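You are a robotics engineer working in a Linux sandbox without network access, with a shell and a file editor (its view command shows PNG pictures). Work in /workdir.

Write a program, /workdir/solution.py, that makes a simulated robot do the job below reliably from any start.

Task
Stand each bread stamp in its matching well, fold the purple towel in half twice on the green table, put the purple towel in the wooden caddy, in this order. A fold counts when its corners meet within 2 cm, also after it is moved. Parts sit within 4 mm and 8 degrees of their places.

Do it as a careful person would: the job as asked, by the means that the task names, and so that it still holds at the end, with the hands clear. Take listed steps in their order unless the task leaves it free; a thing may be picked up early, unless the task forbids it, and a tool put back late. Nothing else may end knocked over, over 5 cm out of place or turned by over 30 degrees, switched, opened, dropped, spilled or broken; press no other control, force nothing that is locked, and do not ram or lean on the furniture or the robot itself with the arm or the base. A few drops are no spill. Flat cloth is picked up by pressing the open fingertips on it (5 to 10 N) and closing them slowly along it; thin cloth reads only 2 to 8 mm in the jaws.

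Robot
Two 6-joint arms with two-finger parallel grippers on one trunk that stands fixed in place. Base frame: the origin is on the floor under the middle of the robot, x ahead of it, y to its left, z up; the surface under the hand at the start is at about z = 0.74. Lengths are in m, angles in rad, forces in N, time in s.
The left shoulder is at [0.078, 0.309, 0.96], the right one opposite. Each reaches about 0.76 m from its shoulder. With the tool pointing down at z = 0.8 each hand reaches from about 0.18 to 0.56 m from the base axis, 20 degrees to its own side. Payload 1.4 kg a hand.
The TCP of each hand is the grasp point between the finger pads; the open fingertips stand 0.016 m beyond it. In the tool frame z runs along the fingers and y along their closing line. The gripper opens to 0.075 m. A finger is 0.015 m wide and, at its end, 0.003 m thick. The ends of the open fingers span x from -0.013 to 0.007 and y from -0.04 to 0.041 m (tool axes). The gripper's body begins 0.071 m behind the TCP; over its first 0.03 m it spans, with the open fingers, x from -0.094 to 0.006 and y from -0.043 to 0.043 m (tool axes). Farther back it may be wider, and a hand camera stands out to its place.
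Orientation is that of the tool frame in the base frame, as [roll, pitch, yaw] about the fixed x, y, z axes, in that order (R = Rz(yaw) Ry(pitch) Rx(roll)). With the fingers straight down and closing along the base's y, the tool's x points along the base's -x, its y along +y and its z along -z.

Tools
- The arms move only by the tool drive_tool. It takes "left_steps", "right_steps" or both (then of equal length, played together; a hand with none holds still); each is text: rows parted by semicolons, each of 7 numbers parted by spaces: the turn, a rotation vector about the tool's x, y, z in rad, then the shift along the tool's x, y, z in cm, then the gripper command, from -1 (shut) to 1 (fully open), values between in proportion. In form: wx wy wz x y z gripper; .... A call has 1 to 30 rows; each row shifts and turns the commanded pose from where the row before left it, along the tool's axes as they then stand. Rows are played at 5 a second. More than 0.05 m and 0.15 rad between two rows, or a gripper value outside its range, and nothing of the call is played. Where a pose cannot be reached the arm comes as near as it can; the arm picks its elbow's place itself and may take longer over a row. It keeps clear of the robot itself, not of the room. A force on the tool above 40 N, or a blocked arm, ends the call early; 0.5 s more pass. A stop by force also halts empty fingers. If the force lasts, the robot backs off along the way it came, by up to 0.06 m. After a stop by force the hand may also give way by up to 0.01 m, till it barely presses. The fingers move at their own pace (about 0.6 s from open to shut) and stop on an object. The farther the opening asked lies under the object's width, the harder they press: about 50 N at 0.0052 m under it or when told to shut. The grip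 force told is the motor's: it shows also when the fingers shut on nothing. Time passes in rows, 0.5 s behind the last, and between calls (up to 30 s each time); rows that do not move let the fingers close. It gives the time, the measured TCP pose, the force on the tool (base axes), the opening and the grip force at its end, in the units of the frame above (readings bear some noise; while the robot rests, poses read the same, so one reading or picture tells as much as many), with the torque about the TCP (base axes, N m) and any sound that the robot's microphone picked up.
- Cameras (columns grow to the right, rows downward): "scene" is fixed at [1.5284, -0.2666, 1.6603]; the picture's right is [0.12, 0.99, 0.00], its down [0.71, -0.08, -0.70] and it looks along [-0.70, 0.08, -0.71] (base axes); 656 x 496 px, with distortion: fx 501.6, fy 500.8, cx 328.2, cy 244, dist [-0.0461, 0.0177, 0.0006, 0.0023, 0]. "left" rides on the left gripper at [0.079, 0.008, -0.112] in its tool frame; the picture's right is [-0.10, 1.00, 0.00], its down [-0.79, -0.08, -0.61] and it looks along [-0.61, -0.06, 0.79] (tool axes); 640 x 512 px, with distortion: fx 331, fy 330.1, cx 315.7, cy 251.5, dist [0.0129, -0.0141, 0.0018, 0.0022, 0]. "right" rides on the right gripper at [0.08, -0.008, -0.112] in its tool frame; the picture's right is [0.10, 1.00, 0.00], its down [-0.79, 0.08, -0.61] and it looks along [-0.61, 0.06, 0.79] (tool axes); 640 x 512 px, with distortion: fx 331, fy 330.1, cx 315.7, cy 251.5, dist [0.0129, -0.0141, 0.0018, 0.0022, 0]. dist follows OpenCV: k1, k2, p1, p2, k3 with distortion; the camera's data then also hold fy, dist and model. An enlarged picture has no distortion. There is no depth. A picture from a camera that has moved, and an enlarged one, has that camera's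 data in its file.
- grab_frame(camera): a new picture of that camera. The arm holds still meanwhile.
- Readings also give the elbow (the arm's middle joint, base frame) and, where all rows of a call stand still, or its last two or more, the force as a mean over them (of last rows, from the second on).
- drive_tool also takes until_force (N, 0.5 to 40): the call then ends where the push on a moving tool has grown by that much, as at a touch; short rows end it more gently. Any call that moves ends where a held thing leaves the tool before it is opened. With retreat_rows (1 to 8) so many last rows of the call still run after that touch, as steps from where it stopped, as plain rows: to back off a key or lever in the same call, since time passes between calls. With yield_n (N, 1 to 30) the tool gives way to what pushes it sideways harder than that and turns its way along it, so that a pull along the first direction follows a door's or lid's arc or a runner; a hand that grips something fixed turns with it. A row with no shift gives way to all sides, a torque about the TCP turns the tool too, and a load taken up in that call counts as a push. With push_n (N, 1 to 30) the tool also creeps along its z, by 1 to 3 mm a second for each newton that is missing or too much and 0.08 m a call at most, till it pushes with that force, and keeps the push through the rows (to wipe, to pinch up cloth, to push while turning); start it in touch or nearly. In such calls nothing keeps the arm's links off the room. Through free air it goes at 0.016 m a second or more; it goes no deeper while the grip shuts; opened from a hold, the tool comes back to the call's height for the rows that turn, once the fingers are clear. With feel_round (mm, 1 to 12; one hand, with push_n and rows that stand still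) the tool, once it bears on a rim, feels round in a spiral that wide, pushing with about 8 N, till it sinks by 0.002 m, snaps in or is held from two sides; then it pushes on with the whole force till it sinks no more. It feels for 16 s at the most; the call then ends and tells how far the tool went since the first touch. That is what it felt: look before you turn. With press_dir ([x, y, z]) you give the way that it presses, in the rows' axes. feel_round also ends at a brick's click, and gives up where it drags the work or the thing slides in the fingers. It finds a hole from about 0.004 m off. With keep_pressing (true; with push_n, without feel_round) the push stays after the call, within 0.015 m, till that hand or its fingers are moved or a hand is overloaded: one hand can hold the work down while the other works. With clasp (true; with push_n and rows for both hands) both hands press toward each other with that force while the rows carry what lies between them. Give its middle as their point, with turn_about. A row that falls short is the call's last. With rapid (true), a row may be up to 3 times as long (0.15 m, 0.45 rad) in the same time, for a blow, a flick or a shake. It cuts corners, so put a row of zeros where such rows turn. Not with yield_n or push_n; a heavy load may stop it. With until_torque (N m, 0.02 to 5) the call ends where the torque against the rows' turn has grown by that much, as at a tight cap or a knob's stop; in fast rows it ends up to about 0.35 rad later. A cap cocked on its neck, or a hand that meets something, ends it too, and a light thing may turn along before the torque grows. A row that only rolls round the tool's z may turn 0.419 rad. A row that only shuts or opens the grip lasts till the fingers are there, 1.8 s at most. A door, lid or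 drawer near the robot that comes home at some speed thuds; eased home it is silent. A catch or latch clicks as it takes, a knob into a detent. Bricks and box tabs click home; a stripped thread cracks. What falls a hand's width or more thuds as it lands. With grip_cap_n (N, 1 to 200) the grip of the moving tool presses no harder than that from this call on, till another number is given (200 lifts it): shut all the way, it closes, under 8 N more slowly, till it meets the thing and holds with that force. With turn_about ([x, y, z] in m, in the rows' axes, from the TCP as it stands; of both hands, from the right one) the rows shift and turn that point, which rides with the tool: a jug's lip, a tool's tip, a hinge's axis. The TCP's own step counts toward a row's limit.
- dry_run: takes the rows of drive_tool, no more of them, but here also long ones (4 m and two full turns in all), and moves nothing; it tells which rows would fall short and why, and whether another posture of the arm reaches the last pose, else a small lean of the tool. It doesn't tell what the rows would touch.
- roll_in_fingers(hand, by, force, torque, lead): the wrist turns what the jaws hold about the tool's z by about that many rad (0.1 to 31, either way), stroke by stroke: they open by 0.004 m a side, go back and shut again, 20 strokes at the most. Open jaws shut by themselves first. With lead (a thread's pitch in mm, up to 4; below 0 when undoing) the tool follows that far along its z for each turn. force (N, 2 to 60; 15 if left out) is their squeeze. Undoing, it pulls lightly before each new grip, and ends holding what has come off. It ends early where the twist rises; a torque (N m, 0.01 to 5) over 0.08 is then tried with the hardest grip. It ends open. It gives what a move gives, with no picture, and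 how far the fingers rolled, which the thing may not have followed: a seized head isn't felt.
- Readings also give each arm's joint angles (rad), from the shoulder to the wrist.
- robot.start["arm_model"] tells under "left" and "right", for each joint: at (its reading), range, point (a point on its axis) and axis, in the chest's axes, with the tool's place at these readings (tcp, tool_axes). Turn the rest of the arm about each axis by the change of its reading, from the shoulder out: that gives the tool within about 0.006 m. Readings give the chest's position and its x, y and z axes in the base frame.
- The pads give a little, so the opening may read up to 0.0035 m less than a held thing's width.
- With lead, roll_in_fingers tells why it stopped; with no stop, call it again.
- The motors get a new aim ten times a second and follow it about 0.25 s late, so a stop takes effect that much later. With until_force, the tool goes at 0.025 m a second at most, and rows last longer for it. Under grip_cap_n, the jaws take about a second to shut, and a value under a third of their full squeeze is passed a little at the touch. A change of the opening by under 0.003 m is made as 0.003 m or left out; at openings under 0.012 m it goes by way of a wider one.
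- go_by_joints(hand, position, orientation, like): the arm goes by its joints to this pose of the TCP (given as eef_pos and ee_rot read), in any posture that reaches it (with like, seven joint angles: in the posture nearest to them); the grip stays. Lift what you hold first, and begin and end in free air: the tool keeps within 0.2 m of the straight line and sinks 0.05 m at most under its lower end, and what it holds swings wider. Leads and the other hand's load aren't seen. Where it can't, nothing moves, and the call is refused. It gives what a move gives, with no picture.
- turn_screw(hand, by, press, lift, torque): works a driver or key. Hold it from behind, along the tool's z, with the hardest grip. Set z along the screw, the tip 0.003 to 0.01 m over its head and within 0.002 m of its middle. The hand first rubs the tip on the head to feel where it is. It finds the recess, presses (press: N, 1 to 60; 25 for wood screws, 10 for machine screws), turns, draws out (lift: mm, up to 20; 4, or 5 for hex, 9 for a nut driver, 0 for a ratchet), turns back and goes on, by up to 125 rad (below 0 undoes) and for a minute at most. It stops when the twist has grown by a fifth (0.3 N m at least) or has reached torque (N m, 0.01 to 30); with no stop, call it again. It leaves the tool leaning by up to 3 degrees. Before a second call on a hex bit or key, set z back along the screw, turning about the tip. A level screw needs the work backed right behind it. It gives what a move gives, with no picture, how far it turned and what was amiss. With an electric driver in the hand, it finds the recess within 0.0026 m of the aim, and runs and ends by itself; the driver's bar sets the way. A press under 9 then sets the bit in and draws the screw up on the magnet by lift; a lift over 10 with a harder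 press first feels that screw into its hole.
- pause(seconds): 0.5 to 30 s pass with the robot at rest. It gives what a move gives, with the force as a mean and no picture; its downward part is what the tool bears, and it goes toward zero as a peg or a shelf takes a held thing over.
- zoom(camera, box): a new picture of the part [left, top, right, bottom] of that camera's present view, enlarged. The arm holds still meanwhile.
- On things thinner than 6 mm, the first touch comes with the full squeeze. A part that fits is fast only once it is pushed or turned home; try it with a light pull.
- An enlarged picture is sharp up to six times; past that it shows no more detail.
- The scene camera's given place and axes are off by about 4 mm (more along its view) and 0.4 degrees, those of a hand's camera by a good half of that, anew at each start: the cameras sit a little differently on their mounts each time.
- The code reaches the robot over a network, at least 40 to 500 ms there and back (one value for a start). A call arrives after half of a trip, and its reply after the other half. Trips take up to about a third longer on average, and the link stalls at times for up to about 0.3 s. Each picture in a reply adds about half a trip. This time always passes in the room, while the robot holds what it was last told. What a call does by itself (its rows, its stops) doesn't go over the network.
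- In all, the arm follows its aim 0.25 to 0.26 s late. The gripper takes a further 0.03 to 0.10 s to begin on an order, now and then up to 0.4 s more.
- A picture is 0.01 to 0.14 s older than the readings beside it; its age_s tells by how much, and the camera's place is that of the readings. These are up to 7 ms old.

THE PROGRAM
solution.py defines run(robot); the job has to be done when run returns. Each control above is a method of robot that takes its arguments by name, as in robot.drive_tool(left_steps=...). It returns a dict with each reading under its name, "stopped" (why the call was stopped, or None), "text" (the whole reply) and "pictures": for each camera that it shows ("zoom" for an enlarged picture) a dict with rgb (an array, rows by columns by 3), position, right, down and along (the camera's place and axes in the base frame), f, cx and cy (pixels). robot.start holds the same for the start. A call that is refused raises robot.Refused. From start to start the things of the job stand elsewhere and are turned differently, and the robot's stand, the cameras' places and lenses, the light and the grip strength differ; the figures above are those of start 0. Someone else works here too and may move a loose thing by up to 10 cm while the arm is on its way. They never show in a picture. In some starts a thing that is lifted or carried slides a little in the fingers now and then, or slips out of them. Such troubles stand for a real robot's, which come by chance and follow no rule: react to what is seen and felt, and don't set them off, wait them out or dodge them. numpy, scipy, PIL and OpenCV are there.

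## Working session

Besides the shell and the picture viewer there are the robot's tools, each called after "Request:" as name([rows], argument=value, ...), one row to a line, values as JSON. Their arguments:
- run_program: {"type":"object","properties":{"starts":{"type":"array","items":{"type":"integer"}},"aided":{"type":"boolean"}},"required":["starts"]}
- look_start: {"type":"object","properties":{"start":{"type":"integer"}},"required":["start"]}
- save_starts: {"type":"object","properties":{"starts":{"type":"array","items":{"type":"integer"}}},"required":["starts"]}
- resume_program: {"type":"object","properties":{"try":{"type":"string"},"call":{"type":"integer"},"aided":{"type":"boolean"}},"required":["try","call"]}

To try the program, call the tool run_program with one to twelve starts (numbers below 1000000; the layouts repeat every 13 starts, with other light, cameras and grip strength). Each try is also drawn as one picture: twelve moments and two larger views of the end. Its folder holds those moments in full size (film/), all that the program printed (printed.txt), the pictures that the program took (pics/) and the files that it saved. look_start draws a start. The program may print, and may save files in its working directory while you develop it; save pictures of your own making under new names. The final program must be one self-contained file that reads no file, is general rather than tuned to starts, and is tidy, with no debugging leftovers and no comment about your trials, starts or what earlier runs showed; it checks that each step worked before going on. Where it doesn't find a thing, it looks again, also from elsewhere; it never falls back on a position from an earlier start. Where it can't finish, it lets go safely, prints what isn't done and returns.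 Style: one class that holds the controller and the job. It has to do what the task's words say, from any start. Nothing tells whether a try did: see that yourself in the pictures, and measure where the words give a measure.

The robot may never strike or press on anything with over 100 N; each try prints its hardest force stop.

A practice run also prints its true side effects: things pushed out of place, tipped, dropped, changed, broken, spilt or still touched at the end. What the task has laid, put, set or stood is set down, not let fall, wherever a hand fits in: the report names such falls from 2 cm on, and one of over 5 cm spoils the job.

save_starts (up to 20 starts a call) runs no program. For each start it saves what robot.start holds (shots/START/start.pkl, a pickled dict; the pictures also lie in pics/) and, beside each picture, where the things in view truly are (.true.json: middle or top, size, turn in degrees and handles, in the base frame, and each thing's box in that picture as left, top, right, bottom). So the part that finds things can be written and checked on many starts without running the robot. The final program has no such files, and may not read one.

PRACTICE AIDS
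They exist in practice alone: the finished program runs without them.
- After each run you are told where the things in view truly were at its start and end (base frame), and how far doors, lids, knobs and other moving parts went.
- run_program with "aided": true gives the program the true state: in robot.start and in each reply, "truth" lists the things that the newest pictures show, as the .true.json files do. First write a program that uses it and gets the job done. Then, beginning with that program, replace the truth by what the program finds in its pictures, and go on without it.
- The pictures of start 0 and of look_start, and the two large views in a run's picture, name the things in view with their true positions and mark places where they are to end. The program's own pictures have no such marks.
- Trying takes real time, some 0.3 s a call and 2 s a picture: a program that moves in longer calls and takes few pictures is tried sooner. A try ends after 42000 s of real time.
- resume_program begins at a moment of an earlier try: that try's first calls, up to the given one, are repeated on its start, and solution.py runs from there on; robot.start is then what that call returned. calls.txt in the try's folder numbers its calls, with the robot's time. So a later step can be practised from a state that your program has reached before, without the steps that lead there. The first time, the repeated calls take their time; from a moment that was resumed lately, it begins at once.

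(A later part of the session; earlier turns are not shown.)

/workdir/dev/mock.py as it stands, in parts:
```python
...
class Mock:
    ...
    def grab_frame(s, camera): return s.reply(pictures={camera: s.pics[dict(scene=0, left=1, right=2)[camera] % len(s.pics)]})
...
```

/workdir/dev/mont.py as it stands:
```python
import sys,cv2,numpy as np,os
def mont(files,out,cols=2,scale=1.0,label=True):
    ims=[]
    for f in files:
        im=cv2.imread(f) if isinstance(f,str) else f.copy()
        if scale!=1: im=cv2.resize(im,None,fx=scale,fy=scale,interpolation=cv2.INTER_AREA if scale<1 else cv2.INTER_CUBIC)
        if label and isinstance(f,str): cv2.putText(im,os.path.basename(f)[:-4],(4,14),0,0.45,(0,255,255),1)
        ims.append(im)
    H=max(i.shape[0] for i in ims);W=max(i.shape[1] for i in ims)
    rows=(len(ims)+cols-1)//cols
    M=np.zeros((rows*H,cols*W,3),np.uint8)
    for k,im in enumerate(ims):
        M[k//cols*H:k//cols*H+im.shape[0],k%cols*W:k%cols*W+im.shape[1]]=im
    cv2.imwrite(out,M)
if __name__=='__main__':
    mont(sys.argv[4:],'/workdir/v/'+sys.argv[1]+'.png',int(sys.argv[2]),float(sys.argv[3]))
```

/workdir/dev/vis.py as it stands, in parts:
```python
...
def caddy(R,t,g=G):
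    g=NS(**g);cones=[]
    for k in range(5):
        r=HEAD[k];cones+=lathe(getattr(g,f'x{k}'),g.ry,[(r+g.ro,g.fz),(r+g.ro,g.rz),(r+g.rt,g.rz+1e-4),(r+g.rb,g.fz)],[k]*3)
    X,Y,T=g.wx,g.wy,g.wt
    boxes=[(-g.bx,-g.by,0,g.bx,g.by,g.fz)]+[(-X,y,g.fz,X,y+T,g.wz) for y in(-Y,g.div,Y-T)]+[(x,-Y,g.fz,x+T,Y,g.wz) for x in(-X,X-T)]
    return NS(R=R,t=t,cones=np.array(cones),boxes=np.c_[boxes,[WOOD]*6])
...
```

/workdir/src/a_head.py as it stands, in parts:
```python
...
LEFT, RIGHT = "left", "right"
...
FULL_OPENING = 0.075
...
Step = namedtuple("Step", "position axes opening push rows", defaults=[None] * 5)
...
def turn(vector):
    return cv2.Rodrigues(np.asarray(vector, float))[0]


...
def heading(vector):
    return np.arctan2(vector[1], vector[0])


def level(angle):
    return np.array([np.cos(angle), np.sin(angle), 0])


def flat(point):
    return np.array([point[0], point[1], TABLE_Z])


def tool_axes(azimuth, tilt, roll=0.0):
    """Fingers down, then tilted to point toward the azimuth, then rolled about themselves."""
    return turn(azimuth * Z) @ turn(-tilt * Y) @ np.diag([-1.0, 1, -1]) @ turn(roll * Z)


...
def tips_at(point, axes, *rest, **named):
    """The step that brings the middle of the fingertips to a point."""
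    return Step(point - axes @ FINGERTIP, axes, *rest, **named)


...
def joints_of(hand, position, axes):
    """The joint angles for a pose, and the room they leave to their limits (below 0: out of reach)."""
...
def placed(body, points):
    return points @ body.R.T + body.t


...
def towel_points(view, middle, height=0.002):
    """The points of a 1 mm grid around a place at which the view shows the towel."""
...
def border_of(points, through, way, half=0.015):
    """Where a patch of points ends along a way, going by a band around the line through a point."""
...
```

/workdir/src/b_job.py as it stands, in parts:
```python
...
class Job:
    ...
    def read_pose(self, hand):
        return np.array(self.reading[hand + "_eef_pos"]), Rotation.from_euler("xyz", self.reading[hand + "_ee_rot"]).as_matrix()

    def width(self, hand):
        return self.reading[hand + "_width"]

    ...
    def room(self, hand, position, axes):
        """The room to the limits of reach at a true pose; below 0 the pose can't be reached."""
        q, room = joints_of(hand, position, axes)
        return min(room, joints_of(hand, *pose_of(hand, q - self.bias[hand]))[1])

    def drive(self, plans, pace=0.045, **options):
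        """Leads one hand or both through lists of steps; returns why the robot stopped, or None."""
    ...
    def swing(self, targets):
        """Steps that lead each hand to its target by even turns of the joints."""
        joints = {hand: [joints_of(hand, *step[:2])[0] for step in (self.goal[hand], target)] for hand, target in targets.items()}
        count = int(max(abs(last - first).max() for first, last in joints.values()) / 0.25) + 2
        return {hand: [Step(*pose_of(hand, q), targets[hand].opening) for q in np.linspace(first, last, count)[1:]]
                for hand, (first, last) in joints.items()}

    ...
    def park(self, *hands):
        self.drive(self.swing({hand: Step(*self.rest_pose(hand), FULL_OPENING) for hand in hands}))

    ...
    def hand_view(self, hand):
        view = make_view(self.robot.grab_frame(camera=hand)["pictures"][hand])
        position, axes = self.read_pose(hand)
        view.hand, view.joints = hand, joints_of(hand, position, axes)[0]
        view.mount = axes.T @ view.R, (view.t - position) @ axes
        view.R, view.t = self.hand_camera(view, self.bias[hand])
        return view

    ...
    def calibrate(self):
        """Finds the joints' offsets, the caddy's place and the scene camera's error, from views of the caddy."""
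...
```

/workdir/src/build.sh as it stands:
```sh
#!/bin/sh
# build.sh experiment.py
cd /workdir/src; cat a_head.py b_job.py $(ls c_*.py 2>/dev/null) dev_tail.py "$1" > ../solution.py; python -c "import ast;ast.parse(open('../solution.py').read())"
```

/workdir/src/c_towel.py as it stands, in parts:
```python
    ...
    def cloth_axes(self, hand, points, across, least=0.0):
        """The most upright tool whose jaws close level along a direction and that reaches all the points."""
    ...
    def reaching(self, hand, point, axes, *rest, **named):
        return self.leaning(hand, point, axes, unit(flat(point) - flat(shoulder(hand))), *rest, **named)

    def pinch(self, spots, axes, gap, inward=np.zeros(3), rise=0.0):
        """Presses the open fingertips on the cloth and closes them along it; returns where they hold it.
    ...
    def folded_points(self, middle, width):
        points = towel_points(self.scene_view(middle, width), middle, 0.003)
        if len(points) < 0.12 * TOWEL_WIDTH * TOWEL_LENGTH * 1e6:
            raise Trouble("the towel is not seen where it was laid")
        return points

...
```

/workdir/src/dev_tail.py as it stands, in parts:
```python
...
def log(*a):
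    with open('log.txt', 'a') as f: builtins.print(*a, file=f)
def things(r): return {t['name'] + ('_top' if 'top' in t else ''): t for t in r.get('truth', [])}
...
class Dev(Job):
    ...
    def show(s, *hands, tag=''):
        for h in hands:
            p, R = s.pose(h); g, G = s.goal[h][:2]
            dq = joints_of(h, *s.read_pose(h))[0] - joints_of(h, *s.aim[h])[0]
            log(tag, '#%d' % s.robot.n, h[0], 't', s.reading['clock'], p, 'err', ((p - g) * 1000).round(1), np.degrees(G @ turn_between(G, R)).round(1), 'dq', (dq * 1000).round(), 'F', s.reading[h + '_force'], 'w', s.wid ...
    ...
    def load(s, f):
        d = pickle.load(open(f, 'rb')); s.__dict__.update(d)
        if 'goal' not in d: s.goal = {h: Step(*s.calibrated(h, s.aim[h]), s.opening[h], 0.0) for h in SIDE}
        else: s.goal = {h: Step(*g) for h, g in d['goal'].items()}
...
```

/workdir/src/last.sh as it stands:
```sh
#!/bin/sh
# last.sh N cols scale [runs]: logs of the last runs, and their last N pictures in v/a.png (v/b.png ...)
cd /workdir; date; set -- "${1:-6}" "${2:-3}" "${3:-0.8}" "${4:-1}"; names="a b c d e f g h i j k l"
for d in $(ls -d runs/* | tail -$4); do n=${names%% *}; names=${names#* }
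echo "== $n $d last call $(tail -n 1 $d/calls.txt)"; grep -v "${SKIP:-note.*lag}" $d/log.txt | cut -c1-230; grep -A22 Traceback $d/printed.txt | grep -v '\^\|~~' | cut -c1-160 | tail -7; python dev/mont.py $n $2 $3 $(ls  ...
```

View /workdir/v/a.png

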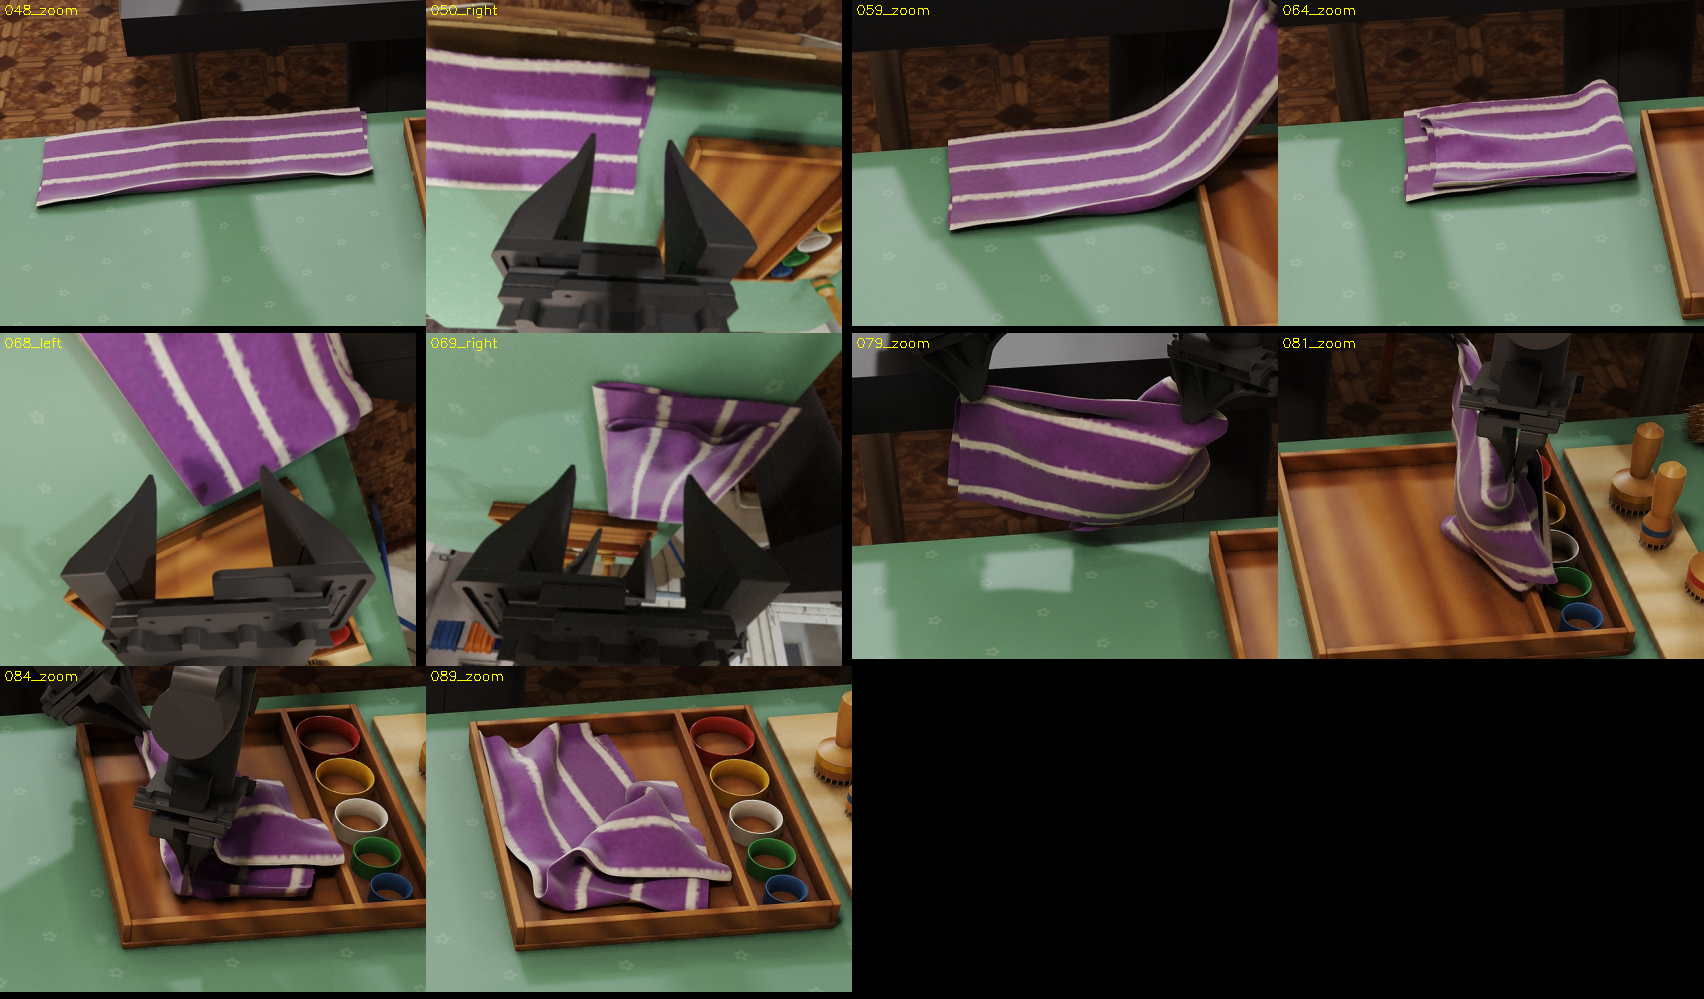

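```bash
cd /workdir/src; for n in 22 23 24 25 26 27 28 29 30 31; do echo "#### e$n"; cut -c1-220 e$n.py | head -22; done | head -150; ls ../runs | tr '\n' ' '
```

```text
#### e22
def run(robot):
    j = Dev(robot); j.load('/workdir/runs/033_start4/006_state.pkl'); t0 = time.time()
    line = 0.395; y_open = -0.085
    j.drive({RIGHT: [tips_at(flat([line, y_open - 0.363]) + 0.18 * Z, tool_axes(0, 0))]}, pace=0.025)
    C = j.z([0.39, -0.25, 0.8], 0.55, 'up') + j.off; j.save()
    T = flat((C[0] + C[1]) / 2); E = T + [-j.rel[0], j.rel[1], 0]; log('E', E)
    def L(p, a, t, *r, **k):
        while j.room(RIGHT, *tips_at(p, turn(-a * X) @ tool_axes(0, t))[:2]) < 0.04: a -= 0.02
        log(p, a); return tips_at(p, turn(-a * X) @ tool_axes(0, t), *r, **k)
    j.drive({RIGHT: [L(E - 0.2 * Y + 0.17 * Z, 0.1, 0.05), L(E - 0.13 * Y + 0.125 * Z, 0.3, 0.1), L(E - 0.05 * Y + 0.055 * Z, 0.6, 0.15), L(E + 0.012 * Z, 0.8, 0.2)]}, pace=0.025)
    j.show(RIGHT); j.z([0.39, -0.17, 0.75], 0.4, 'down'); j.save()
    j.drive({RIGHT: [L(E + 0.015 * Z, 0.8, 0.2, 0.025, rows=2), Step(rows=1), L(E + 0.02 * Z + 0.04 * Y, 0.65, 0.25, rows=3), L(E + 0.1 * Z + 0.04 * Y, 0.3, 0.3)]})
    j.park(RIGHT); j.z([0.39, -0.19, 0.75], 0.35, 'folded')
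    j.drive(j.swing({LEFT: tips_at(flat([line - 0.04, y_open]) + 0.08 * Z, tool_axes(0, 0.2), 0.05)})); j.hand_view(LEFT)
    log('real', time.time() - t0)
#### e23
def run(robot):
    j = Dev(robot); j.load('/workdir/runs/034_start4/002_state.pkl'); t0 = time.time()
    line = 0.395; y_open = -0.085
    E = flat([0.3945, -0.111])
    def L(p, a, t, *r, **k):
        while j.room(RIGHT, *tips_at(p, turn(-a * X) @ tool_axes(0, t))[:2]) < 0.04: a -= 0.02
        return tips_at(p, turn(-a * X) @ tool_axes(0, t), *r, **k)
    j.drive({RIGHT: [L(E + [-0.005, -0.2, 0.17], 0.0, 0), L(E + [-0.015, -0.11, 0.115], 0.0, 0), L(E + [-0.02, -0.055, 0.065], 0.1, 0)]}, pace=0.025); j.z([0.39, -0.17, 0.76], 0.35, 'half')
    j.drive({RIGHT: [L(E + [-0.025, -0.005, 0.015], 0.3, 0)]}, pace=0.02); j.z([0.39, -0.17, 0.75], 0.35, 'down')
    j.drive({RIGHT: [L(E + [0, 0, 0.007], 0.4, 0)]}, pace=0.015); j.show(RIGHT); j.z([0.39, -0.17, 0.75], 0.35, 'drawn')
    j.drive({RIGHT: [L(E + 0.012 * Z, 0.4, 0.0, 0.03, rows=2), Step(rows=1), L(E + 0.03 * Z + 0.04 * Y, 0.4, 0.1, rows=3), L(E + 0.12 * Z + 0.04 * Y, 0.1, 0.3)]})
    j.z([0.39, -0.19, 0.75], 0.35, 'folded')
    log('real', time.time() - t0)
#### e24
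def run(robot):
    j = Dev(robot); j.load('/workdir/runs/033_start4/001_state.pkl'); t0 = time.time()
    s, gap = 0.038, 0.048; A = tool_axes(0, 0); corner = flat([0.3229, -0.4595]); line = corner[0] + 0.072; y_open = -0.085
    B = flat([line, -0.461 + s]); M = B - gap / 2 * Y; j.rel = corner - B
    j.drive({RIGHT: [tips_at(M + 0.02 * Z, A, gap)]})
    j.pinch({RIGHT: M}, {RIGHT: A}, gap, {RIGHT: Y}); j.show(RIGHT); j.hand_view(RIGHT)
    j.drive({RIGHT: [tips_at(B + 0.02 * Z, A, push=0, rows=2), tips_at(flat([line, y_open - 0.35]) + 0.18 * Z, A)]}, pace=0.03)
    C = j.z([0.39, -0.3, 0.8], 0.55, 'up') + j.off; j.save()
    T = flat((C[0] + C[1]) / 2); E = T + [-j.rel[0], j.rel[1], 0]; log('E', E)
    def L(p, a, t, *r, **k):
        while j.room(RIGHT, *tips_at(p, turn(-a * X) @ tool_axes(0, t))[:2]) < 0.04: a -= 0.02
        return tips_at(p, turn(-a * X) @ tool_axes(0, t), *r, **k)
    j.drive({RIGHT: [L(E - 0.2 * Y + 0.17 * Z, 0.1, 0.0), L(E - 0.13 * Y + 0.125 * Z, 0.3, 0.05), L(E - 0.05 * Y + 0.055 * Z, 0.7, 0.1)]}, pace=0.025); j.z([0.39, -0.17, 0.76], 0.35, 'half')
    j.drive({RIGHT: [L(E + 0.012 * Z, 0.9, 0.2)]}, pace=0.02)
    j.show(RIGHT); j.z([0.39, -0.17, 0.75], 0.35, 'down'); j.save()
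    j.drive({RIGHT: [L(E + 0.02 * Z, 0.9, 0.2, 0.03, rows=2), Step(rows=1), L(E + 0.025 * Z + 0.05 * Y, 0.7, 0.25, rows=3), L(E + 0.12 * Z + 0.05 * Y, 0.3, 0.3)]})
    j.z([0.39, -0.19, 0.75], 0.35, 'folded')
    log('real', time.time() - t0)
#### e25
def run(robot):
    j = Dev(robot); j.load('/workdir/runs/036_start4/010_state.pkl'); t0 = time.time()
    j.park(RIGHT); log('off', j.off)
    view, P, K = j.strip([0.39, -0.19, 0.75])
    line = 0.405; band = P[abs(P[:, 0] - line) < 0.012]; edge = band[:, 1].max(); log('edge', edge, 'x', P[:, 0].min(), P[:, 0].max(), 'y', P[:, 1].min())
    A = j.cloth_axes(LEFT, [flat([line, edge - 0.03]) + 0.03 * Z], Y); log(A[:, 2])
    j.drive(j.swing({LEFT: tips_at(flat([line, edge - 0.015]) + 0.07 * Z, A, 0.06)}))
    v = j.hand_view(LEFT); Q = towel_points(v, flat([line, edge]), 0.004); band = Q[abs(Q[:, 0] - line) < 0.012]; log('hand edge', band[:, 1].max(), Q[:, 0].min(), Q[:, 0].max())
    j.A, j.line, j.edge = A, line, band[:, 1].max(); j.save()
    log('real', time.time() - t0)
#### e26
def run(robot):
    j = Dev(robot); j.load('/workdir/runs/037_start4/004_state.pkl'); t0 = time.time()
    s, gap = 0.05, 0.06; A = j.A; B = flat([0.402, j.edge - s]); M = B + gap / 2 * Y
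    j.drive({LEFT: [tips_at(M + 0.025 * Z, A, gap)]})
    j.pinch({LEFT: M}, {LEFT: A}, gap, {LEFT: -Y}); j.show(LEFT); j.hand_view(LEFT)
    cx, cy = j.caddy.t[:2]; y = cy - 0.036
    def at(x, y, z, az):
        for a in sorted(np.arange(-1.2, 1.2, 0.02), key=abs):
            st = tips_at(flat([x, y]) + z * Z, turn(az * Z) @ turn(a * X) @ A, push=0)
            if j.room(LEFT, *st[:2]) > 0.06: log('lean', a); return st
    j.drive({LEFT: [at(B[0], B[1], 0.02, 0)._replace(rows=2), at(B[0], B[1] - 0.01, 0.12, 0), at(B[0] - 0.02, B[1] + 0.04, 0.22, -0.2)]}, pace=0.03)
    j.z([0.39, -0.13, 0.85], 0.5, 'hang'); j.show(LEFT)
    j.drive({LEFT: [at(cx - 0.09, y - 0.13, 0.25, -0.8), at(cx - 0.09, y, 0.25, -np.pi / 2)]}, pace=0.03); j.z([cx - 0.05, y, 0.85], 0.5, 'over'); j.show(LEFT)
    j.drive({LEFT: [at(cx - 0.09, y, 0.19, -np.pi / 2), at(cx - 0.03, y, 0.13, -np.pi / 2)]}, pace=0.025); j.z([cx, y, 0.8], 0.42, 'half')
    j.drive({LEFT: [at(cx + 0.03, y, 0.06, -np.pi / 2), at(cx + 0.065, y, 0.018, -np.pi / 2)]}, pace=0.025); j.z([cx, y, 0.76], 0.42, 'down')
    j.drive({LEFT: [at(cx + 0.08, y, 0.02, -np.pi / 2)._replace(opening=0.04, rows=3), Step(rows=1), at(cx + 0.085, y, 0.13, -np.pi / 2)]}); j.park(LEFT); j.z([cx, y, 0.76], 0.42, 'open')
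    log('real', time.time() - t0)
#### e27
def run(robot):
    j = Dev(robot); j.load('/workdir/runs/037_start4/004_state.pkl'); t0 = time.time()
    edge = flat([0.402, j.edge]); A = tool_axes(0, 0.25)
    last = shovel(j, LEFT, edge, -Y, A, s=0.048, lead=0.014, rise=0.006, most=0.5, push=7, n=7); j.show(LEFT); j.hand_view(LEFT)
    j.z([0.39, -0.14, 0.76], 0.3, 'grip')
    B = edge - 0.048 * Y
    j.drive({LEFT: [tips_at(B + 0.02 * Z, last.axes, push=0, rows=2), tips_at(B + 0.09 * Z, last.axes)]}, pace=0.03); j.show(LEFT)
    j.z([0.39, -0.14, 0.78], 0.3, 'lift'); j.hand_view(LEFT)
    log('real', time.time() - t0)
#### e28
def run(robot):
    j = Dev(robot); j.load('/workdir/runs/039_start4/004_state.pkl'); t0 = time.time()
    B = fingertips(*j.goal[LEFT][:2]); A = tool_axes(0, 0.25)
    cx, cy = j.caddy.t[:2]; y = cy - 0.036
    def at(x, y, z, az, want=-0.5, **k):
        for a in sorted(np.arange(-1.2, 1.2, 0.02), key=lambda a: abs(a - want)):
            st = tips_at(flat([x, y]) + z * Z, turn(az * Z) @ turn(a * X) @ A, push=0, **k)
            if j.room(LEFT, *st[:2]) > 0.06: log('lean', a); return st
    j.drive({LEFT: [at(B[0] - 0.02, B[1] + 0.04, 0.22, -0.2)]}, pace=0.03)
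    j.z([0.39, -0.13, 0.85], 0.5, 'hang'); j.show(LEFT)
    j.drive({LEFT: [at(cx - 0.09, y - 0.13, 0.25, -0.8, -0.2), at(cx - 0.10, y, 0.25, -np.pi / 2, 0)]}, pace=0.03); j.z([cx - 0.05, y, 0.85], 0.5, 'over'); j.show(LEFT)
    j.drive({LEFT: [at(cx - 0.09, y, 0.19, -np.pi / 2, 0), at(cx - 0.03, y, 0.13, -np.pi / 2, 0)]}, pace=0.025); j.z([cx, y, 0.8], 0.42, 'half')
    j.drive({LEFT: [at(cx + 0.03, y, 0.06, -np.pi / 2, -0.1), at(cx + 0.07, y, 0.018, -np.pi / 2, -0.3)]}, pace=0.025); j.z([cx, y, 0.76], 0.42, 'down')
    j.drive({LEFT: [at(cx + 0.08, y, 0.022, -np.pi / 2, -0.3, opening=0.035, rows=3), Step(rows=1), at(cx + 0.10, y, 0.05, -np.pi / 2, -0.3, rows=2), at(cx + 0.10, y, 0.13, -np.pi / 2)]}); j.park(LEFT); j.z([cx, y, 0.76]
    log('real', time.time() - t0)
#### e29
def run(robot):
    j = Dev(robot); j.load('/workdir/runs/037_start4/004_state.pkl'); t0 = time.time()
    D = unit(np.array([0.16, -0.217, 0])); A = tool_axes(heading(D) + np.pi / 2, 0); C = flat([0.334, -0.10])
    j.drive(j.swing({LEFT: tips_at(C + 0.06 * Z, turn(0.2 * np.cross(D, Z)) @ A, 0.055)}))
    Q = towel_points(j.hand_view(LEFT), C, 0.003); Q = Q[np.linalg.norm(Q - C, axis=1) < 0.06]; edge = corner_of(Q, -D); log('corner', edge)
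    s = 0.04; last = shovel(j, LEFT, edge, D, A, s=s, lead=0.014, rise=0.007, most=0.6, push=7, n=7); j.show(LEFT); j.hand_view(LEFT)
    B = edge + s * D; cx, cy = j.caddy.t[:2]; mid = flat([cx, cy - 0.04]); E = turn(-np.pi / 2 * Z) @ -D
    def at(p, z, az, want=0.0, **k):
        for a in np.arange(0, 1.2, 0.02):
            st = tips_at(flat(p) + z * Z, turn(a * np.cross(unit(flat(p) - flat(shoulder(LEFT))), Z)) @ turn(az * Z) @ turn(want * np.cross(D, Z)) @ A, push=0, **k)
            if j.room(LEFT, *st[:2]) > 0.06: log('lean', a); return st
        raise Trouble('no lean %s' % p)
    j.drive({LEFT: [at(B, 0.02, 0, 0.6, rows=2), at(B + 0.01 * D, 0.1, 0, 0.4)]}, pace=0.03); j.z([0.39, -0.16, 0.78], 0.4, 'lift')
    j.drive({LEFT: [at(B + 0.02 * D, 0.2, 0, 0.3), at(B + [0.02, 0.03, 0], 0.29, -0.4), at(mid - 0.135 * E, 0.29, -np.pi / 2)]}, pace=0.03); j.z([cx - 0.08, cy - 0.1, 0.87], 0.5, 'over'); j.show(LEFT)
    j.drive({LEFT: [at(mid - 0.13 * E, 0.235, -np.pi / 2), at(mid - 0.03 * E, 0.15, -np.pi / 2)]}, pace=0.025); j.z([cx, cy - 0.04, 0.8], 0.42, 'half')
    j.drive({LEFT: [at(mid + 0.05 * E, 0.07, -np.pi / 2, 0.2), at(mid + 0.095 * E, 0.022, -np.pi / 2, 0.3)]}, pace=0.025); j.z([cx, cy - 0.04, 0.76], 0.42, 'down')
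    j.drive({LEFT: [at(mid + 0.10 * E, 0.024, -np.pi / 2, 0.3, opening=0.022, rows=3), Step(rows=1), at(mid + 0.125 * E, 0.04, -np.pi / 2, 0.1, rows=2), at(mid + 0.12 * E, 0.15, -np.pi / 2)]}); j.park(LEFT); j.z([cx, cy 
    log('real', time.time() - t0)
#### e30
def run(robot):
    j = Dev(robot); j.load('/workdir/runs/024_start4/004_state.pkl'); t0 = time.time()
    view, P, K = j.strip([0.41, -0.21, 0.74]); C = j.towel() + j.off
    err = K[2] - flat(C.mean(0)); log('err', err, 'off', j.off); P = P - err
    base = {LEFT: tool_axes(-np.pi / 2, 0.25), RIGHT: tool_axes(np.pi / 2, 0.15)}
    ys = {LEFT: P[:, 1].max() - 0.022, RIGHT: C[:, 1].max() + 0.015}
    edge = {h: flat([P[abs(P[:, 1] - ys[h]) < 0.01][:, 0].min(), ys[h]]) for h in SIDE}; log(edge)
    j.drive(j.swing({h: tips_at(edge[h] + 0.015 * X + 0.06 * Z, base[h], 0.048) for h in SIDE}))
    for h in SIDE:
        Q = towel_points(j.hand_view(h), edge[h], 0.003); Q = Q[np.linalg.norm(Q - edge[h], axis=1) < 0.06]
        log(h, corner_of(Q, -X + SIDE[h] * Y), Q[abs(Q[:, 1] - ys[h]) < 0.01][:, 0].min())
    j.edge, j.base = edge, base; j.save()
    log('real', time.time() - t0)
#### e31
def run(robot):
    j = Dev(robot); j.load('/workdir/runs/042_start4/004_state.pkl'); t0 = time.time()
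    base = {LEFT: tool_axes(-np.pi / 2, 0.45), RIGHT: tool_axes(np.pi / 2, 0.05)}
    edge = {LEFT: flat([0.342, -0.128]), RIGHT: flat([0.3295, -0.298])}
    S = roll_up(j, edge, {h: X for h in SIDE}, base, s=0.04, lead=0.008, push=10, keep=1.0, hover=False); j.show(*SIDE)
    j.z([0.39, -0.21, 0.76], 0.35, 'grip'); j.hand_view(LEFT); j.hand_view(RIGHT)
    T = {h: fingertips(*S[h][:2]) for h in SIDE}
    j.drive({h: [tips_at(T[h] + 0.02 * Z, S[h].axes, push=0, rows=2), tips_at(T[h] + 0.08 * Z + 0.02 * X, S[h].axes)] for h in SIDE}, pace=0.03); j.show(*SIDE)
    j.z([0.39, -0.21, 0.78], 0.35, 'lift'); j.hand_view(LEFT); j.hand_view(RIGHT)
    log('real', time.time() - t0)
002_start6 003_start0 004_start1 005_start1 005_start14 005_start27 005_start40 006_start1 006_start15 006_start9 007_start0 007_start10 007_start11 007_start12 007_start19 007_start2 007_start3 007_start4 007_start5 007_start6 007_start7 007_start8 008_start4 009_start4 010_start4 011_start4 012_start4 013_start4 014_start4 015_start4 016_start4 017_start4 018_start4 019_start4 020_start4 021_start4 022_start4 023_start4 024_start4 025_start4 026_start4 027_start4 028_start4 029_start4 030_start4 031_start4 032_start4 033_start4 034_start4 035_start4 036_start4 037_start4 038_start4 039_start4 040_start4 041_start4 042_start4 043_start4 044_start4 045_start4 046_start4 047_start4 048_start4 049_start4 050_start4 051_start4 052_start4 053_start0 053_start9 054_start9 055_start9 056_start9 057_start9 058_start9 059_start9 060_start0 
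```

```bash
cd /workdir; for r in 038 039 040; do echo == $r; grep -v lean runs/${r}_start4/log.txt | cut -c1-200; done; python dev/mont.py a 5 0.52 $(ls runs/038_start4/pics/*zoom.png | tail -5) $(ls runs/040_start4/pics/*zoom.png | tail -5)
```

```text
== 038
 #2 l t 114.5 [ 0.3957 -0.1403  0.7617] err [ 2.  10.7  9.7] [1.4 0.2 0.2] dq [-11. -75. -26.  14.  25.  -9.] F [-0.9, 2.9, 11.3] w 0.0042 17.3
TOWEL hang #5 [[0.333, -0.086, 0.741], [0.336, -0.093, 0.743], [0.336, -0.08, 0.966], [0.318, -0.116, 0.983]] d01,02,03,12,13,23 [  8. 225. 244. 223. 242.  44.] top 0.989 open 0.17
 #5 l t 117.6 [ 0.3744 -0.1086  0.9673] err [ 0.2 -1.2 -6.6] [0.4 0.1 0.5] dq [  2.   5.  17. -14.   6.  10.] F [1.7, -3.3, -0.3] w 0.0036 14.3
TOWEL over #7 [[0.314, -0.031, 0.741], [0.314, -0.029, 0.743], [0.398, 0.201, 0.999], [0.35, 0.197, 1.018]] d01,02,03,12,13,23 [  3. 357. 361. 354. 358.  52.] top 1.033 open 0.23
 #7 l t 120.6 [0.3879 0.1591 1.0023] err [ 1.5 -0.7 -1.7] [0.3 0.1 0.5] dq [ 2.  8. -4. -4.  5. 11.] F [-0.6, -0.4, -0.8] w 0.0036 13.8
TOWEL half #9 [[0.314, -0.031, 0.741], [0.314, -0.029, 0.743], [0.458, 0.2, 0.892], [0.423, 0.215, 0.906]] d01,02,03,12,13,23 [  3. 311. 316. 309. 313.  41.] top 0.914 open 0.28
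TOWEL down #11 [[0.314, -0.025, 0.741], [0.315, -0.022, 0.743], [0.557, 0.198, 0.779], [0.537, 0.216, 0.795]] d01,02,03,12,13,23 [  4. 332. 333. 329. 330.  31.] top 0.796 open 0.33
TOWEL open #14 [[0.314, -0.025, 0.741], [0.315, -0.022, 0.743], [0.568, 0.205, 0.754], [0.558, 0.224, 0.769]] d01,02,03,12,13,23 [  4. 343. 350. 340. 347.  26.] top 0.782 open 0.35
real 233.55340838432312
== 039
 #1 l t 114.1 [ 0.3994 -0.1359  0.7602] err [4.3 2.5 7.3] [ 1.  -0.4  0. ] dq [ -5. -57. -50. -34. -22.   1.] F [0.1, 1.4, 10.9] w 0.0032 57.1
TOWEL grip #3 [[0.36, -0.106, 0.764], [0.35, -0.124, 0.782], [0.362, -0.106, 0.77], [0.354, -0.12, 0.781]] d01,02,03,12,13,23 [27.  6. 23. 25.  6. 20.] top 0.782 open 0.24
 #4 l t 116.5 [ 0.3976 -0.1375  0.8362] err [ 2.4  4.5 -6.8] [0.7 0.5 0.3] dq [-9. 13. -2.  5.  0. -4.] F [1.0, -0.1, -2.3] w 0.0031 56.8
TOWEL lift #5 [[0.349, -0.109, 0.827], [0.339, -0.107, 0.825], [0.356, -0.109, 0.838], [0.353, -0.13, 0.86]] d01,02,03,12,13,23 [10. 13. 39. 21. 44. 31.] top 0.86 open 0.22
real 72.97690606117249
== 040
TOWEL hang #2 [[0.384, -0.063, 0.938], [0.367, -0.062, 0.928], [0.338, -0.068, 0.972], [0.332, -0.093, 0.994]] d01,02,03,12,13,23 [20. 57. 82. 53. 81. 34.] top 0.994 open 0.12
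 #2 l t 118.5 [ 0.3777 -0.0998  0.9683] err [ 1.   0.9 -4.6] [1.  0.4 0.7] dq [  1.  13. -10.  11.  13.   8.] F [2.1, -1.9, -0.2] w 0.0031 57.2
TOWEL over #4 [[0.408, 0.142, 0.978], [0.408, 0.161, 0.973], [0.386, 0.197, 1.02], [0.349, 0.196, 1.028]] d01,02,03,12,13,23 [20. 73. 94. 63. 88. 38.] top 1.028 open 0.1
 #4 l t 121.7 [0.3766 0.1567 1.0025] err [ 0.2 -1.6 -2.3] [0.1 0.6 0.5] dq [ 3. 12. -6.  2. -1. 11.] F [3.7, -2.1, 2.0] w 0.0031 57.4
TOWEL half #6 [[0.473, 0.146, 0.857], [0.473, 0.165, 0.853], [0.454, 0.201, 0.904], [0.417, 0.201, 0.912]] d01,02,03,12,13,23 [19. 75. 96. 65. 89. 38.] top 0.912 open 0.16
TOWEL down #8 [[0.549, 0.165, 0.751], [0.553, 0.18, 0.749], [0.559, 0.196, 0.8], [0.532, 0.203, 0.803]] d01,02,03,12,13,23 [16. 59. 67. 54. 62. 28.] top 0.803 open 0.23
TOWEL open #11 [[0.55, 0.167, 0.749], [0.553, 0.185, 0.749], [0.569, 0.202, 0.793], [0.551, 0.211, 0.796]] d01,02,03,12,13,23 [18. 59. 64. 50. 54. 20.] top 0.802 open 0.24
real 156.93811202049255
```

View /workdir/v/a.png

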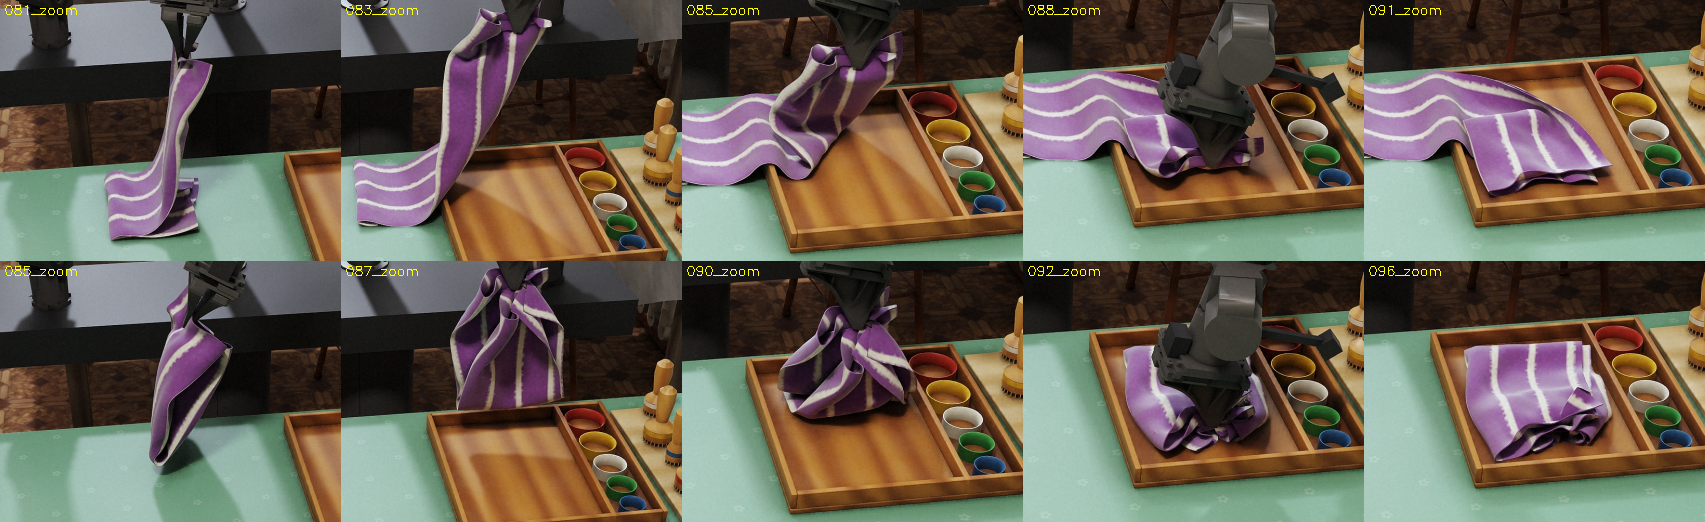

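```bash
cd /workdir/src; cat > e46.py <<'EOF'
def stow(self, gap=0.064, rise=0.004):
    points = self.folded_points(flat([self.table_corner[0] + 0.1, self.caddy.t[1] - 0.3]), 0.45)
    middle = flat(points.mean(0)); edge = border_of(points, middle, Y); length = edge[1] - border_of(points, middle, -Y)[1]
    axes = self.cloth_axes(LEFT, [edge - 0.03 * Y, edge + 0.08 * Z], Y)
    self.drive(self.swing({LEFT: tips_at(edge + [-0.02, -0.01, 0.09], axes, FULL_OPENING)}))
    points = towel_points(self.hand_view(LEFT), edge, 0.008)
    near = border_of(points, edge - 0.07 * Y, -X)
    self.note(scene=edge, length=length, near=near, axes=axes[:, 2])
    edge = border_of(points, flat([near[0] + 0.078, edge[1]]), Y)
    self.note(edge=edge)
    grip = self.pinch({LEFT: edge + (0.007 - gap / 2) * Y}, {LEFT: axes}, gap, -Y, rise)[LEFT]
    hang = length - (edge[1] - grip[1]); self.note(hang=hang)
    self.peek(grip, 'pinched', 0.3)
    quarter = heading(self.caddy.R[:, 0]) - np.pi / 2
    def held(place, height, part, *rest, **named):
        return self.reaching(LEFT, place + height * Z, turn(part * quarter * Z) @ axes, *rest, **named)
    def inside(x):
        return placed(self.caddy, np.array([x, -0.036, 0]))
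    self.drive({LEFT: [held(grip, 0.02, 0, push=0, rows=2), held(grip - 0.02 * Y, 0.1, 0), held(grip - 0.02 * Y, hang + 0.06, 0.1)]}, pace=0.03)
    self.peek(grip + 0.12 * Z, 'up')
    self.drive({LEFT: [held(inside(-0.1) - 0.06 * Y, hang + 0.07, 0.7), held(inside(-0.11), hang + 0.055, 1)]}, pace=0.03)
    self.peek(inside(-0.1) + 0.1 * Z, 'over')
    last = hang - 0.11
    self.drive({LEFT: [held(inside(x), h, 1) for x, h in ((-0.108, hang + 0.02), (-0.07, hang - 0.015), (last - 0.06, 0.09), (last - 0.015, 0.045), (last, 0.03))]}, pace=0.02)
    self.peek(inside(0), 'laid')
    self.drive({LEFT: [held(inside(last + 0.015), 0.04, 1, 0.04, rows=2), held(inside(last + 0.05), 0.06, 1), held(inside(last + 0.04), 0.15, 1)]}, pace=0.03)
    self.park(LEFT)
def run(robot):
    j = Dev(robot); j.load('/workdir/runs/055_start9/013_state.pkl'); j.overview.image = np.zeros((496, 656, 0))
    stow(j); j.peek(j.caddy.t, 'in')
EOF
./build.sh e46.py
```

```text
(no output)
```

Request:
resume_program(try="055_start9", call=48, aided=true)

```text
start 9: the program ran to its end; ended at 130 s after 18 calls; force stops 0; side effects: none; picture: runs/061_start9/film.png
truly, at the start (base frame, m): wooden caddy middle [0.52, 0.19, 0.755], turned 90.0 degrees; smallest bread stamp middle [0.471, 0.505, 0.754], turned -179.0 degrees; small bread stamp middle [0.665, 0.386, 0.796], turned -93.0 degrees; medium bread stamp middle [0.406, 0.4, 0.796], turned 90.0 degrees; large bread stamp middle [0.482, 0.37, 0.796], turned 176.0 degrees; largest bread stamp middle [0.574, 0.397, 0.796], turned -87.0 degrees; purple towel middle [0.511, -0.349, 0.738], its own corners [[0.709, -0.145, 0.741], [0.397, -0.094, 0.742], [0.321, -0.546, 0.73], [0.633, -0.539, 0.675]], 96%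 lying open; green table top [0.72, 0.07, 0.74], turned 90.0 degrees; wooden caddy top [0.52, 0.154, 0.748], turned 90.0 degrees; stamp board middle [0.54, 0.4, 0.745], turned 90.0 degrees
truly, at the end (base frame, m): wooden caddy middle [0.52, 0.19, 0.755], turned 90.0 degrees; smallest bread stamp middle [0.471, 0.505, 0.754], turned -179.0 degrees; small bread stamp middle [0.665, 0.386, 0.796], turned -93.0 degrees; medium bread stamp middle [0.406, 0.4, 0.796], turned 90.0 degrees; large bread stamp middle [0.482, 0.37, 0.796], turned 176.0 degrees; largest bread stamp middle [0.574, 0.397, 0.796], turned -87.0 degrees; purple towel middle [0.518, 0.154, 0.757], its own corners [[0.418, 0.235, 0.753], [0.406, 0.228, 0.749], [0.423, 0.251, 0.749], [0.451, 0.23, 0.749]], 26% lying open; green table top [0.72, 0.07, 0.74], turned 90.0 degrees; wooden caddy top [0.52, 0.154, 0.748], turned 90.0 degrees; stamp board middle [0.54, 0.4, 0.745], turned 90.0 degrees
```

```bash
SKIP=zzz /workdir/src/last.sh 6 3 0.8
```

```text
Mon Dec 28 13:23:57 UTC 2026
== a runs/061_start9 last call 66 129.7 s zoom
TOWEL seen #1 [[0.337, -0.192, 0.751], [0.33, -0.196, 0.744], [0.332, -0.196, 0.742], [0.331, -0.189, 0.741]] d01,02,03,12,13,23 [11. 11. 12.  3.  8.  7.] top 0.765 open 0.26
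  note #3 scene [0.4021 0.0328 0.74  ] length 0.229 near [ 0.3301 -0.0372  0.74  ] axes [ 0.  0. -1.]
  note #3 edge [0.4081 0.0268 0.74  ]
  note #4 misses [[ 0.0011 -0.0007  0.    ]]
  note #5 lag -0.002 z 0.7449
  note #6 lag 0.0004 z 0.7446
  TEXT 7 stopped in row 4 (left hand): the held thing left the tool; the commanded pose is now the measured one
  note #8 planned [[ 0.4092 -0.0309  0.74  ]] got [[ 0.4125 -0.0329  0.7459]] w [0.0035]
  note #8 hang 0.1693
TOWEL pinched #9 [[0.326, -0.19, 0.748], [0.324, -0.199, 0.744], [0.327, -0.2, 0.743], [0.326, -0.194, 0.741]] d01,02,03,12,13,23 [10. 11.  8.  3.  6.  6.] top 0.785 open 0.22
    widths 0.0035 0.0749
TOWEL up #11 [[0.368, -0.063, 0.782], [0.375, -0.064, 0.766], [0.363, -0.046, 0.766], [0.38, -0.044, 0.758]] d01,02,03,12,13,23 [17. 24. 33. 22. 22. 19.] top 0.994 open 0.07
    widths 0.0035 0.0749
TOWEL over #13 [[0.389, 0.237, 0.799], [0.394, 0.231, 0.781], [0.429, 0.247, 0.786], [0.447, 0.215, 0.772]] d01,02,03,12,13,23 [20. 43. 68. 39. 56. 39.] top 1.003 open 0.07
    widths 0.0035 0.0749
TOWEL laid #15 [[0.418, 0.235, 0.753], [0.406, 0.228, 0.749], [0.424, 0.25, 0.749], [0.451, 0.23, 0.749]] d01,02,03,12,13,23 [14. 17. 34. 28. 45. 34.] top 0.813 open 0.23
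    widths 0.0035 0.0749
TOWEL in #18 [[0.418, 0.235, 0.753], [0.406, 0.228, 0.749], [0.423, 0.251, 0.749], [0.451, 0.23, 0.749]] d01,02,03,12,13,23 [14. 17. 34. 29. 45. 35.] top 0.789 open 0.26
    widths 0.0749 0.0749
```

View /workdir/v/a.png

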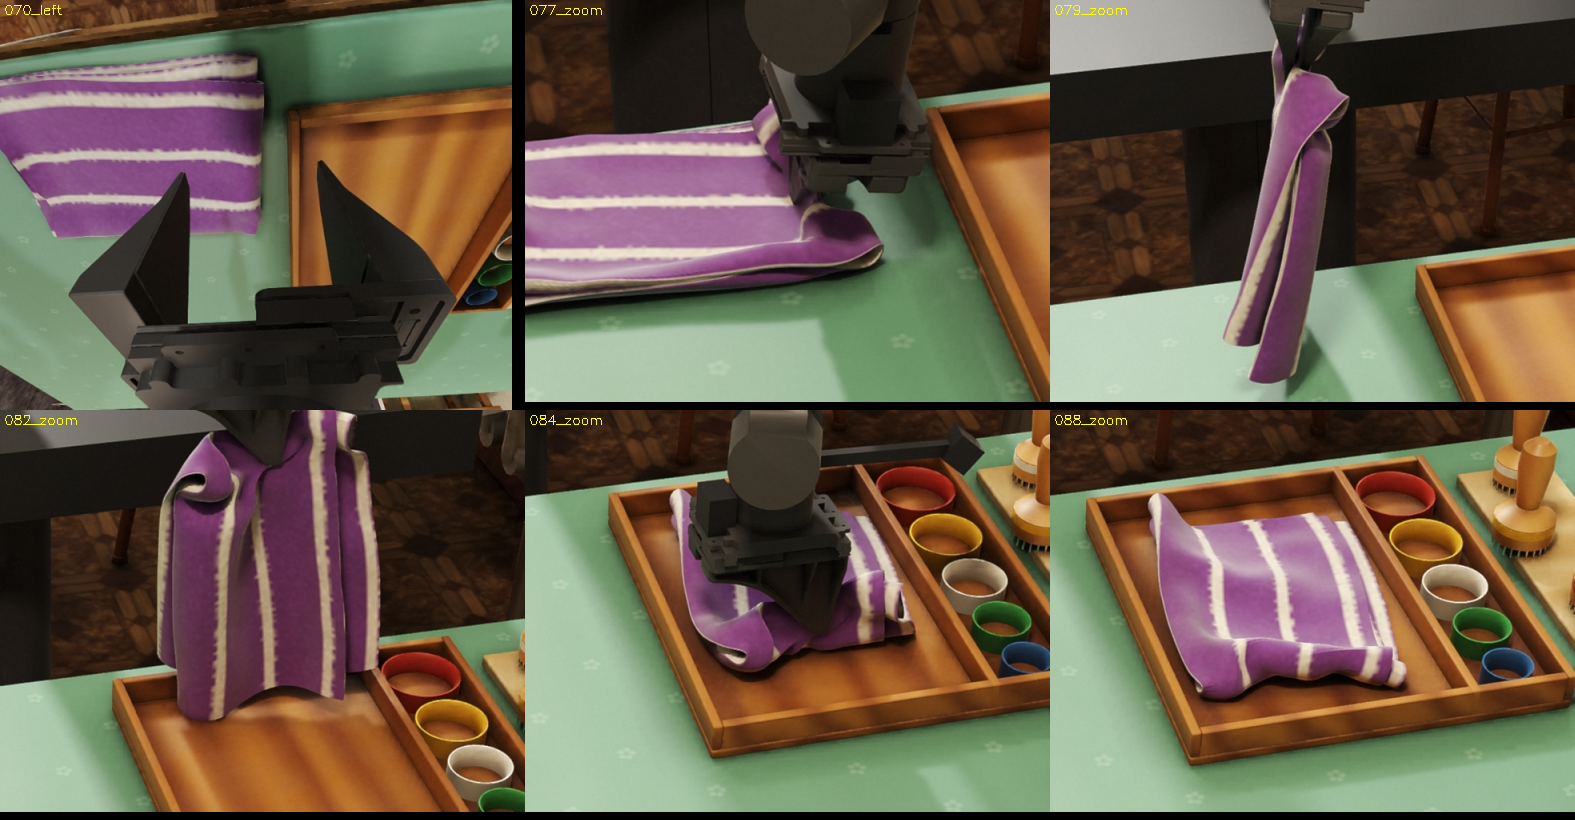

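```bash
cd /workdir/src; cat > e47.py <<'EOF'
def run(robot):
    j = Dev(robot); t0 = time.time(); j.calibrate(); off = j.caddy.t - j.robot.truth['wooden caddy']['centre']; off[2] = 0
    log('off', off, 'bias', j.bias[LEFT], j.bias[RIGHT], 'mount', j.mount_fix); Dev.save = lambda s: None
    log(j.robot.truth['large bread stamp'])
    name = 'large bread stamp'; p = np.array(j.robot.truth[name]['centre']) + off; A = tool_axes(0, 0)
    j.drive(j.swing({LEFT: Step(p + 0.1 * Z, A, 0.06)})); j.hand_view(LEFT)
    j.drive({LEFT: [Step(p + 0.024 * Z, A)]}, pace=0.03); j.hand_view(LEFT); j.show(LEFT)
    j.drive({LEFT: [Step(opening=0.0), Step(rows=3)]}); j.hand_view(LEFT); j.show(LEFT)
    j.drive({LEFT: [Step(p + 0.13 * Z, A)]}); j.hand_view(LEFT); j.show(LEFT)
    rng = np.random.default_rng(0); poses = []
    while len(poses) < 44:
        P = rng.uniform([0.28, -0.1, 0.95], [0.7, 0.6, 1.03])
        if P[1] < 0.0 : P[2] -= 0.1
        R = turn(rng.uniform(0, 1.0) * level(rng.uniform(-np.pi, np.pi))) @ tool_axes(rng.uniform(-2, 2), 0)
        if j.room(LEFT, P, R) > 0.12: poses.append((joints_of(LEFT, P, R)[0], P, R))
    q, data = joints_of(LEFT, *j.goal[LEFT][:2])[0], []
    while poses:
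        q, P, R = poses.pop(int(np.argmin([abs(one[0] - q).max() for one in poses])))
        j.drive(j.swing({LEFT: Step(P, R)})); r = j.robot.grab_frame(camera='scene'); t = things(r).get(name)
        if t: data.append(dict(read=j.read_pose(LEFT), aim=j.aim[LEFT], truth=t, width=j.width(LEFT), q=r['left_joint angles'], force=r['left_force']))
        pickle.dump(dict(data=data, bias=j.bias), open('carry.pkl', 'wb'))
    j.hand_view(LEFT); log('real', time.time() - t0, len(data))
EOF
./build.sh e47.py
```

```text
(no output)
```

Request:
run_program(starts=[0], aided=true)

```text
start 0: the program crashed; ended at 49 s after 28 calls; force stops 0; side effects: bc large is still touched; picture: runs/062_start0/film.png
truly, at the start (base frame, m): wooden caddy middle [0.476, 0.097, 0.755], turned 89.0 degrees; smallest bread stamp middle [0.487, 0.3, 0.796], turned 90.0 degrees; small bread stamp middle [0.647, 0.314, 0.796], turned 8.0 degrees; medium bread stamp middle [0.314, 0.441, 0.757], turned -160.0 degrees; large bread stamp middle [0.426, 0.3, 0.796], turned 90.0 degrees; largest bread stamp middle [0.559, 0.333, 0.796], turned -11.0 degrees; purple towel middle [0.459, -0.414, 0.74], its own corners [[0.664, -0.215, 0.741], [0.353, -0.155, 0.742], [0.262, -0.606, 0.741], [0.573, -0.655, 0.715]], 100% lying open; green table top [0.67, -0.03, 0.74], turned 90.0 degrees; wooden caddy top [0.476, 0.061, 0.748], turned 89.0 degrees; stamp board middle [0.49, 0.3, 0.745], turned 90.0 degrees
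truly, at the end (base frame, m): wooden caddy middle [0.476, 0.097, 0.755], turned 89.0 degrees; smallest bread stamp middle [0.487, 0.3, 0.796], turned 90.0 degrees; small bread stamp middle [0.647, 0.314, 0.796], turned 8.0 degrees; medium bread stamp middle [0.314, 0.441, 0.757], turned -160.0 degrees; large bread stamp middle [0.535, 0.184, 0.978], turned 48.0 degrees; largest bread stamp middle [0.559, 0.333, 0.796], turned -11.0 degrees; purple towel middle [0.459, -0.414, 0.74], its own corners [[0.664, -0.215, 0.741], [0.353, -0.155, 0.742], [0.262, -0.606, 0.741], [0.573, -0.655, 0.715]], 100% lying open; green table top [0.67, -0.03, 0.74], turned 90.0 degrees; wooden caddy top [0.476, 0.061, 0.748], turned 89.0 degrees; stamp board middle [0.49, 0.3, 0.745], turned 90.0 degrees
Traceback (most recent call last):
  File "solution.py", line 989, in run
    if t: data.append(dict(read=j.read_pose(LEFT), aim=j.aim[LEFT], truth=t, width=j.width(LEFT), q=r['left_joint angles'], force=r['left_force']))
                                                                                                    ~^^^^^^^^^^^^^^^^^^^^^
KeyError: 'left_joint angles'
```

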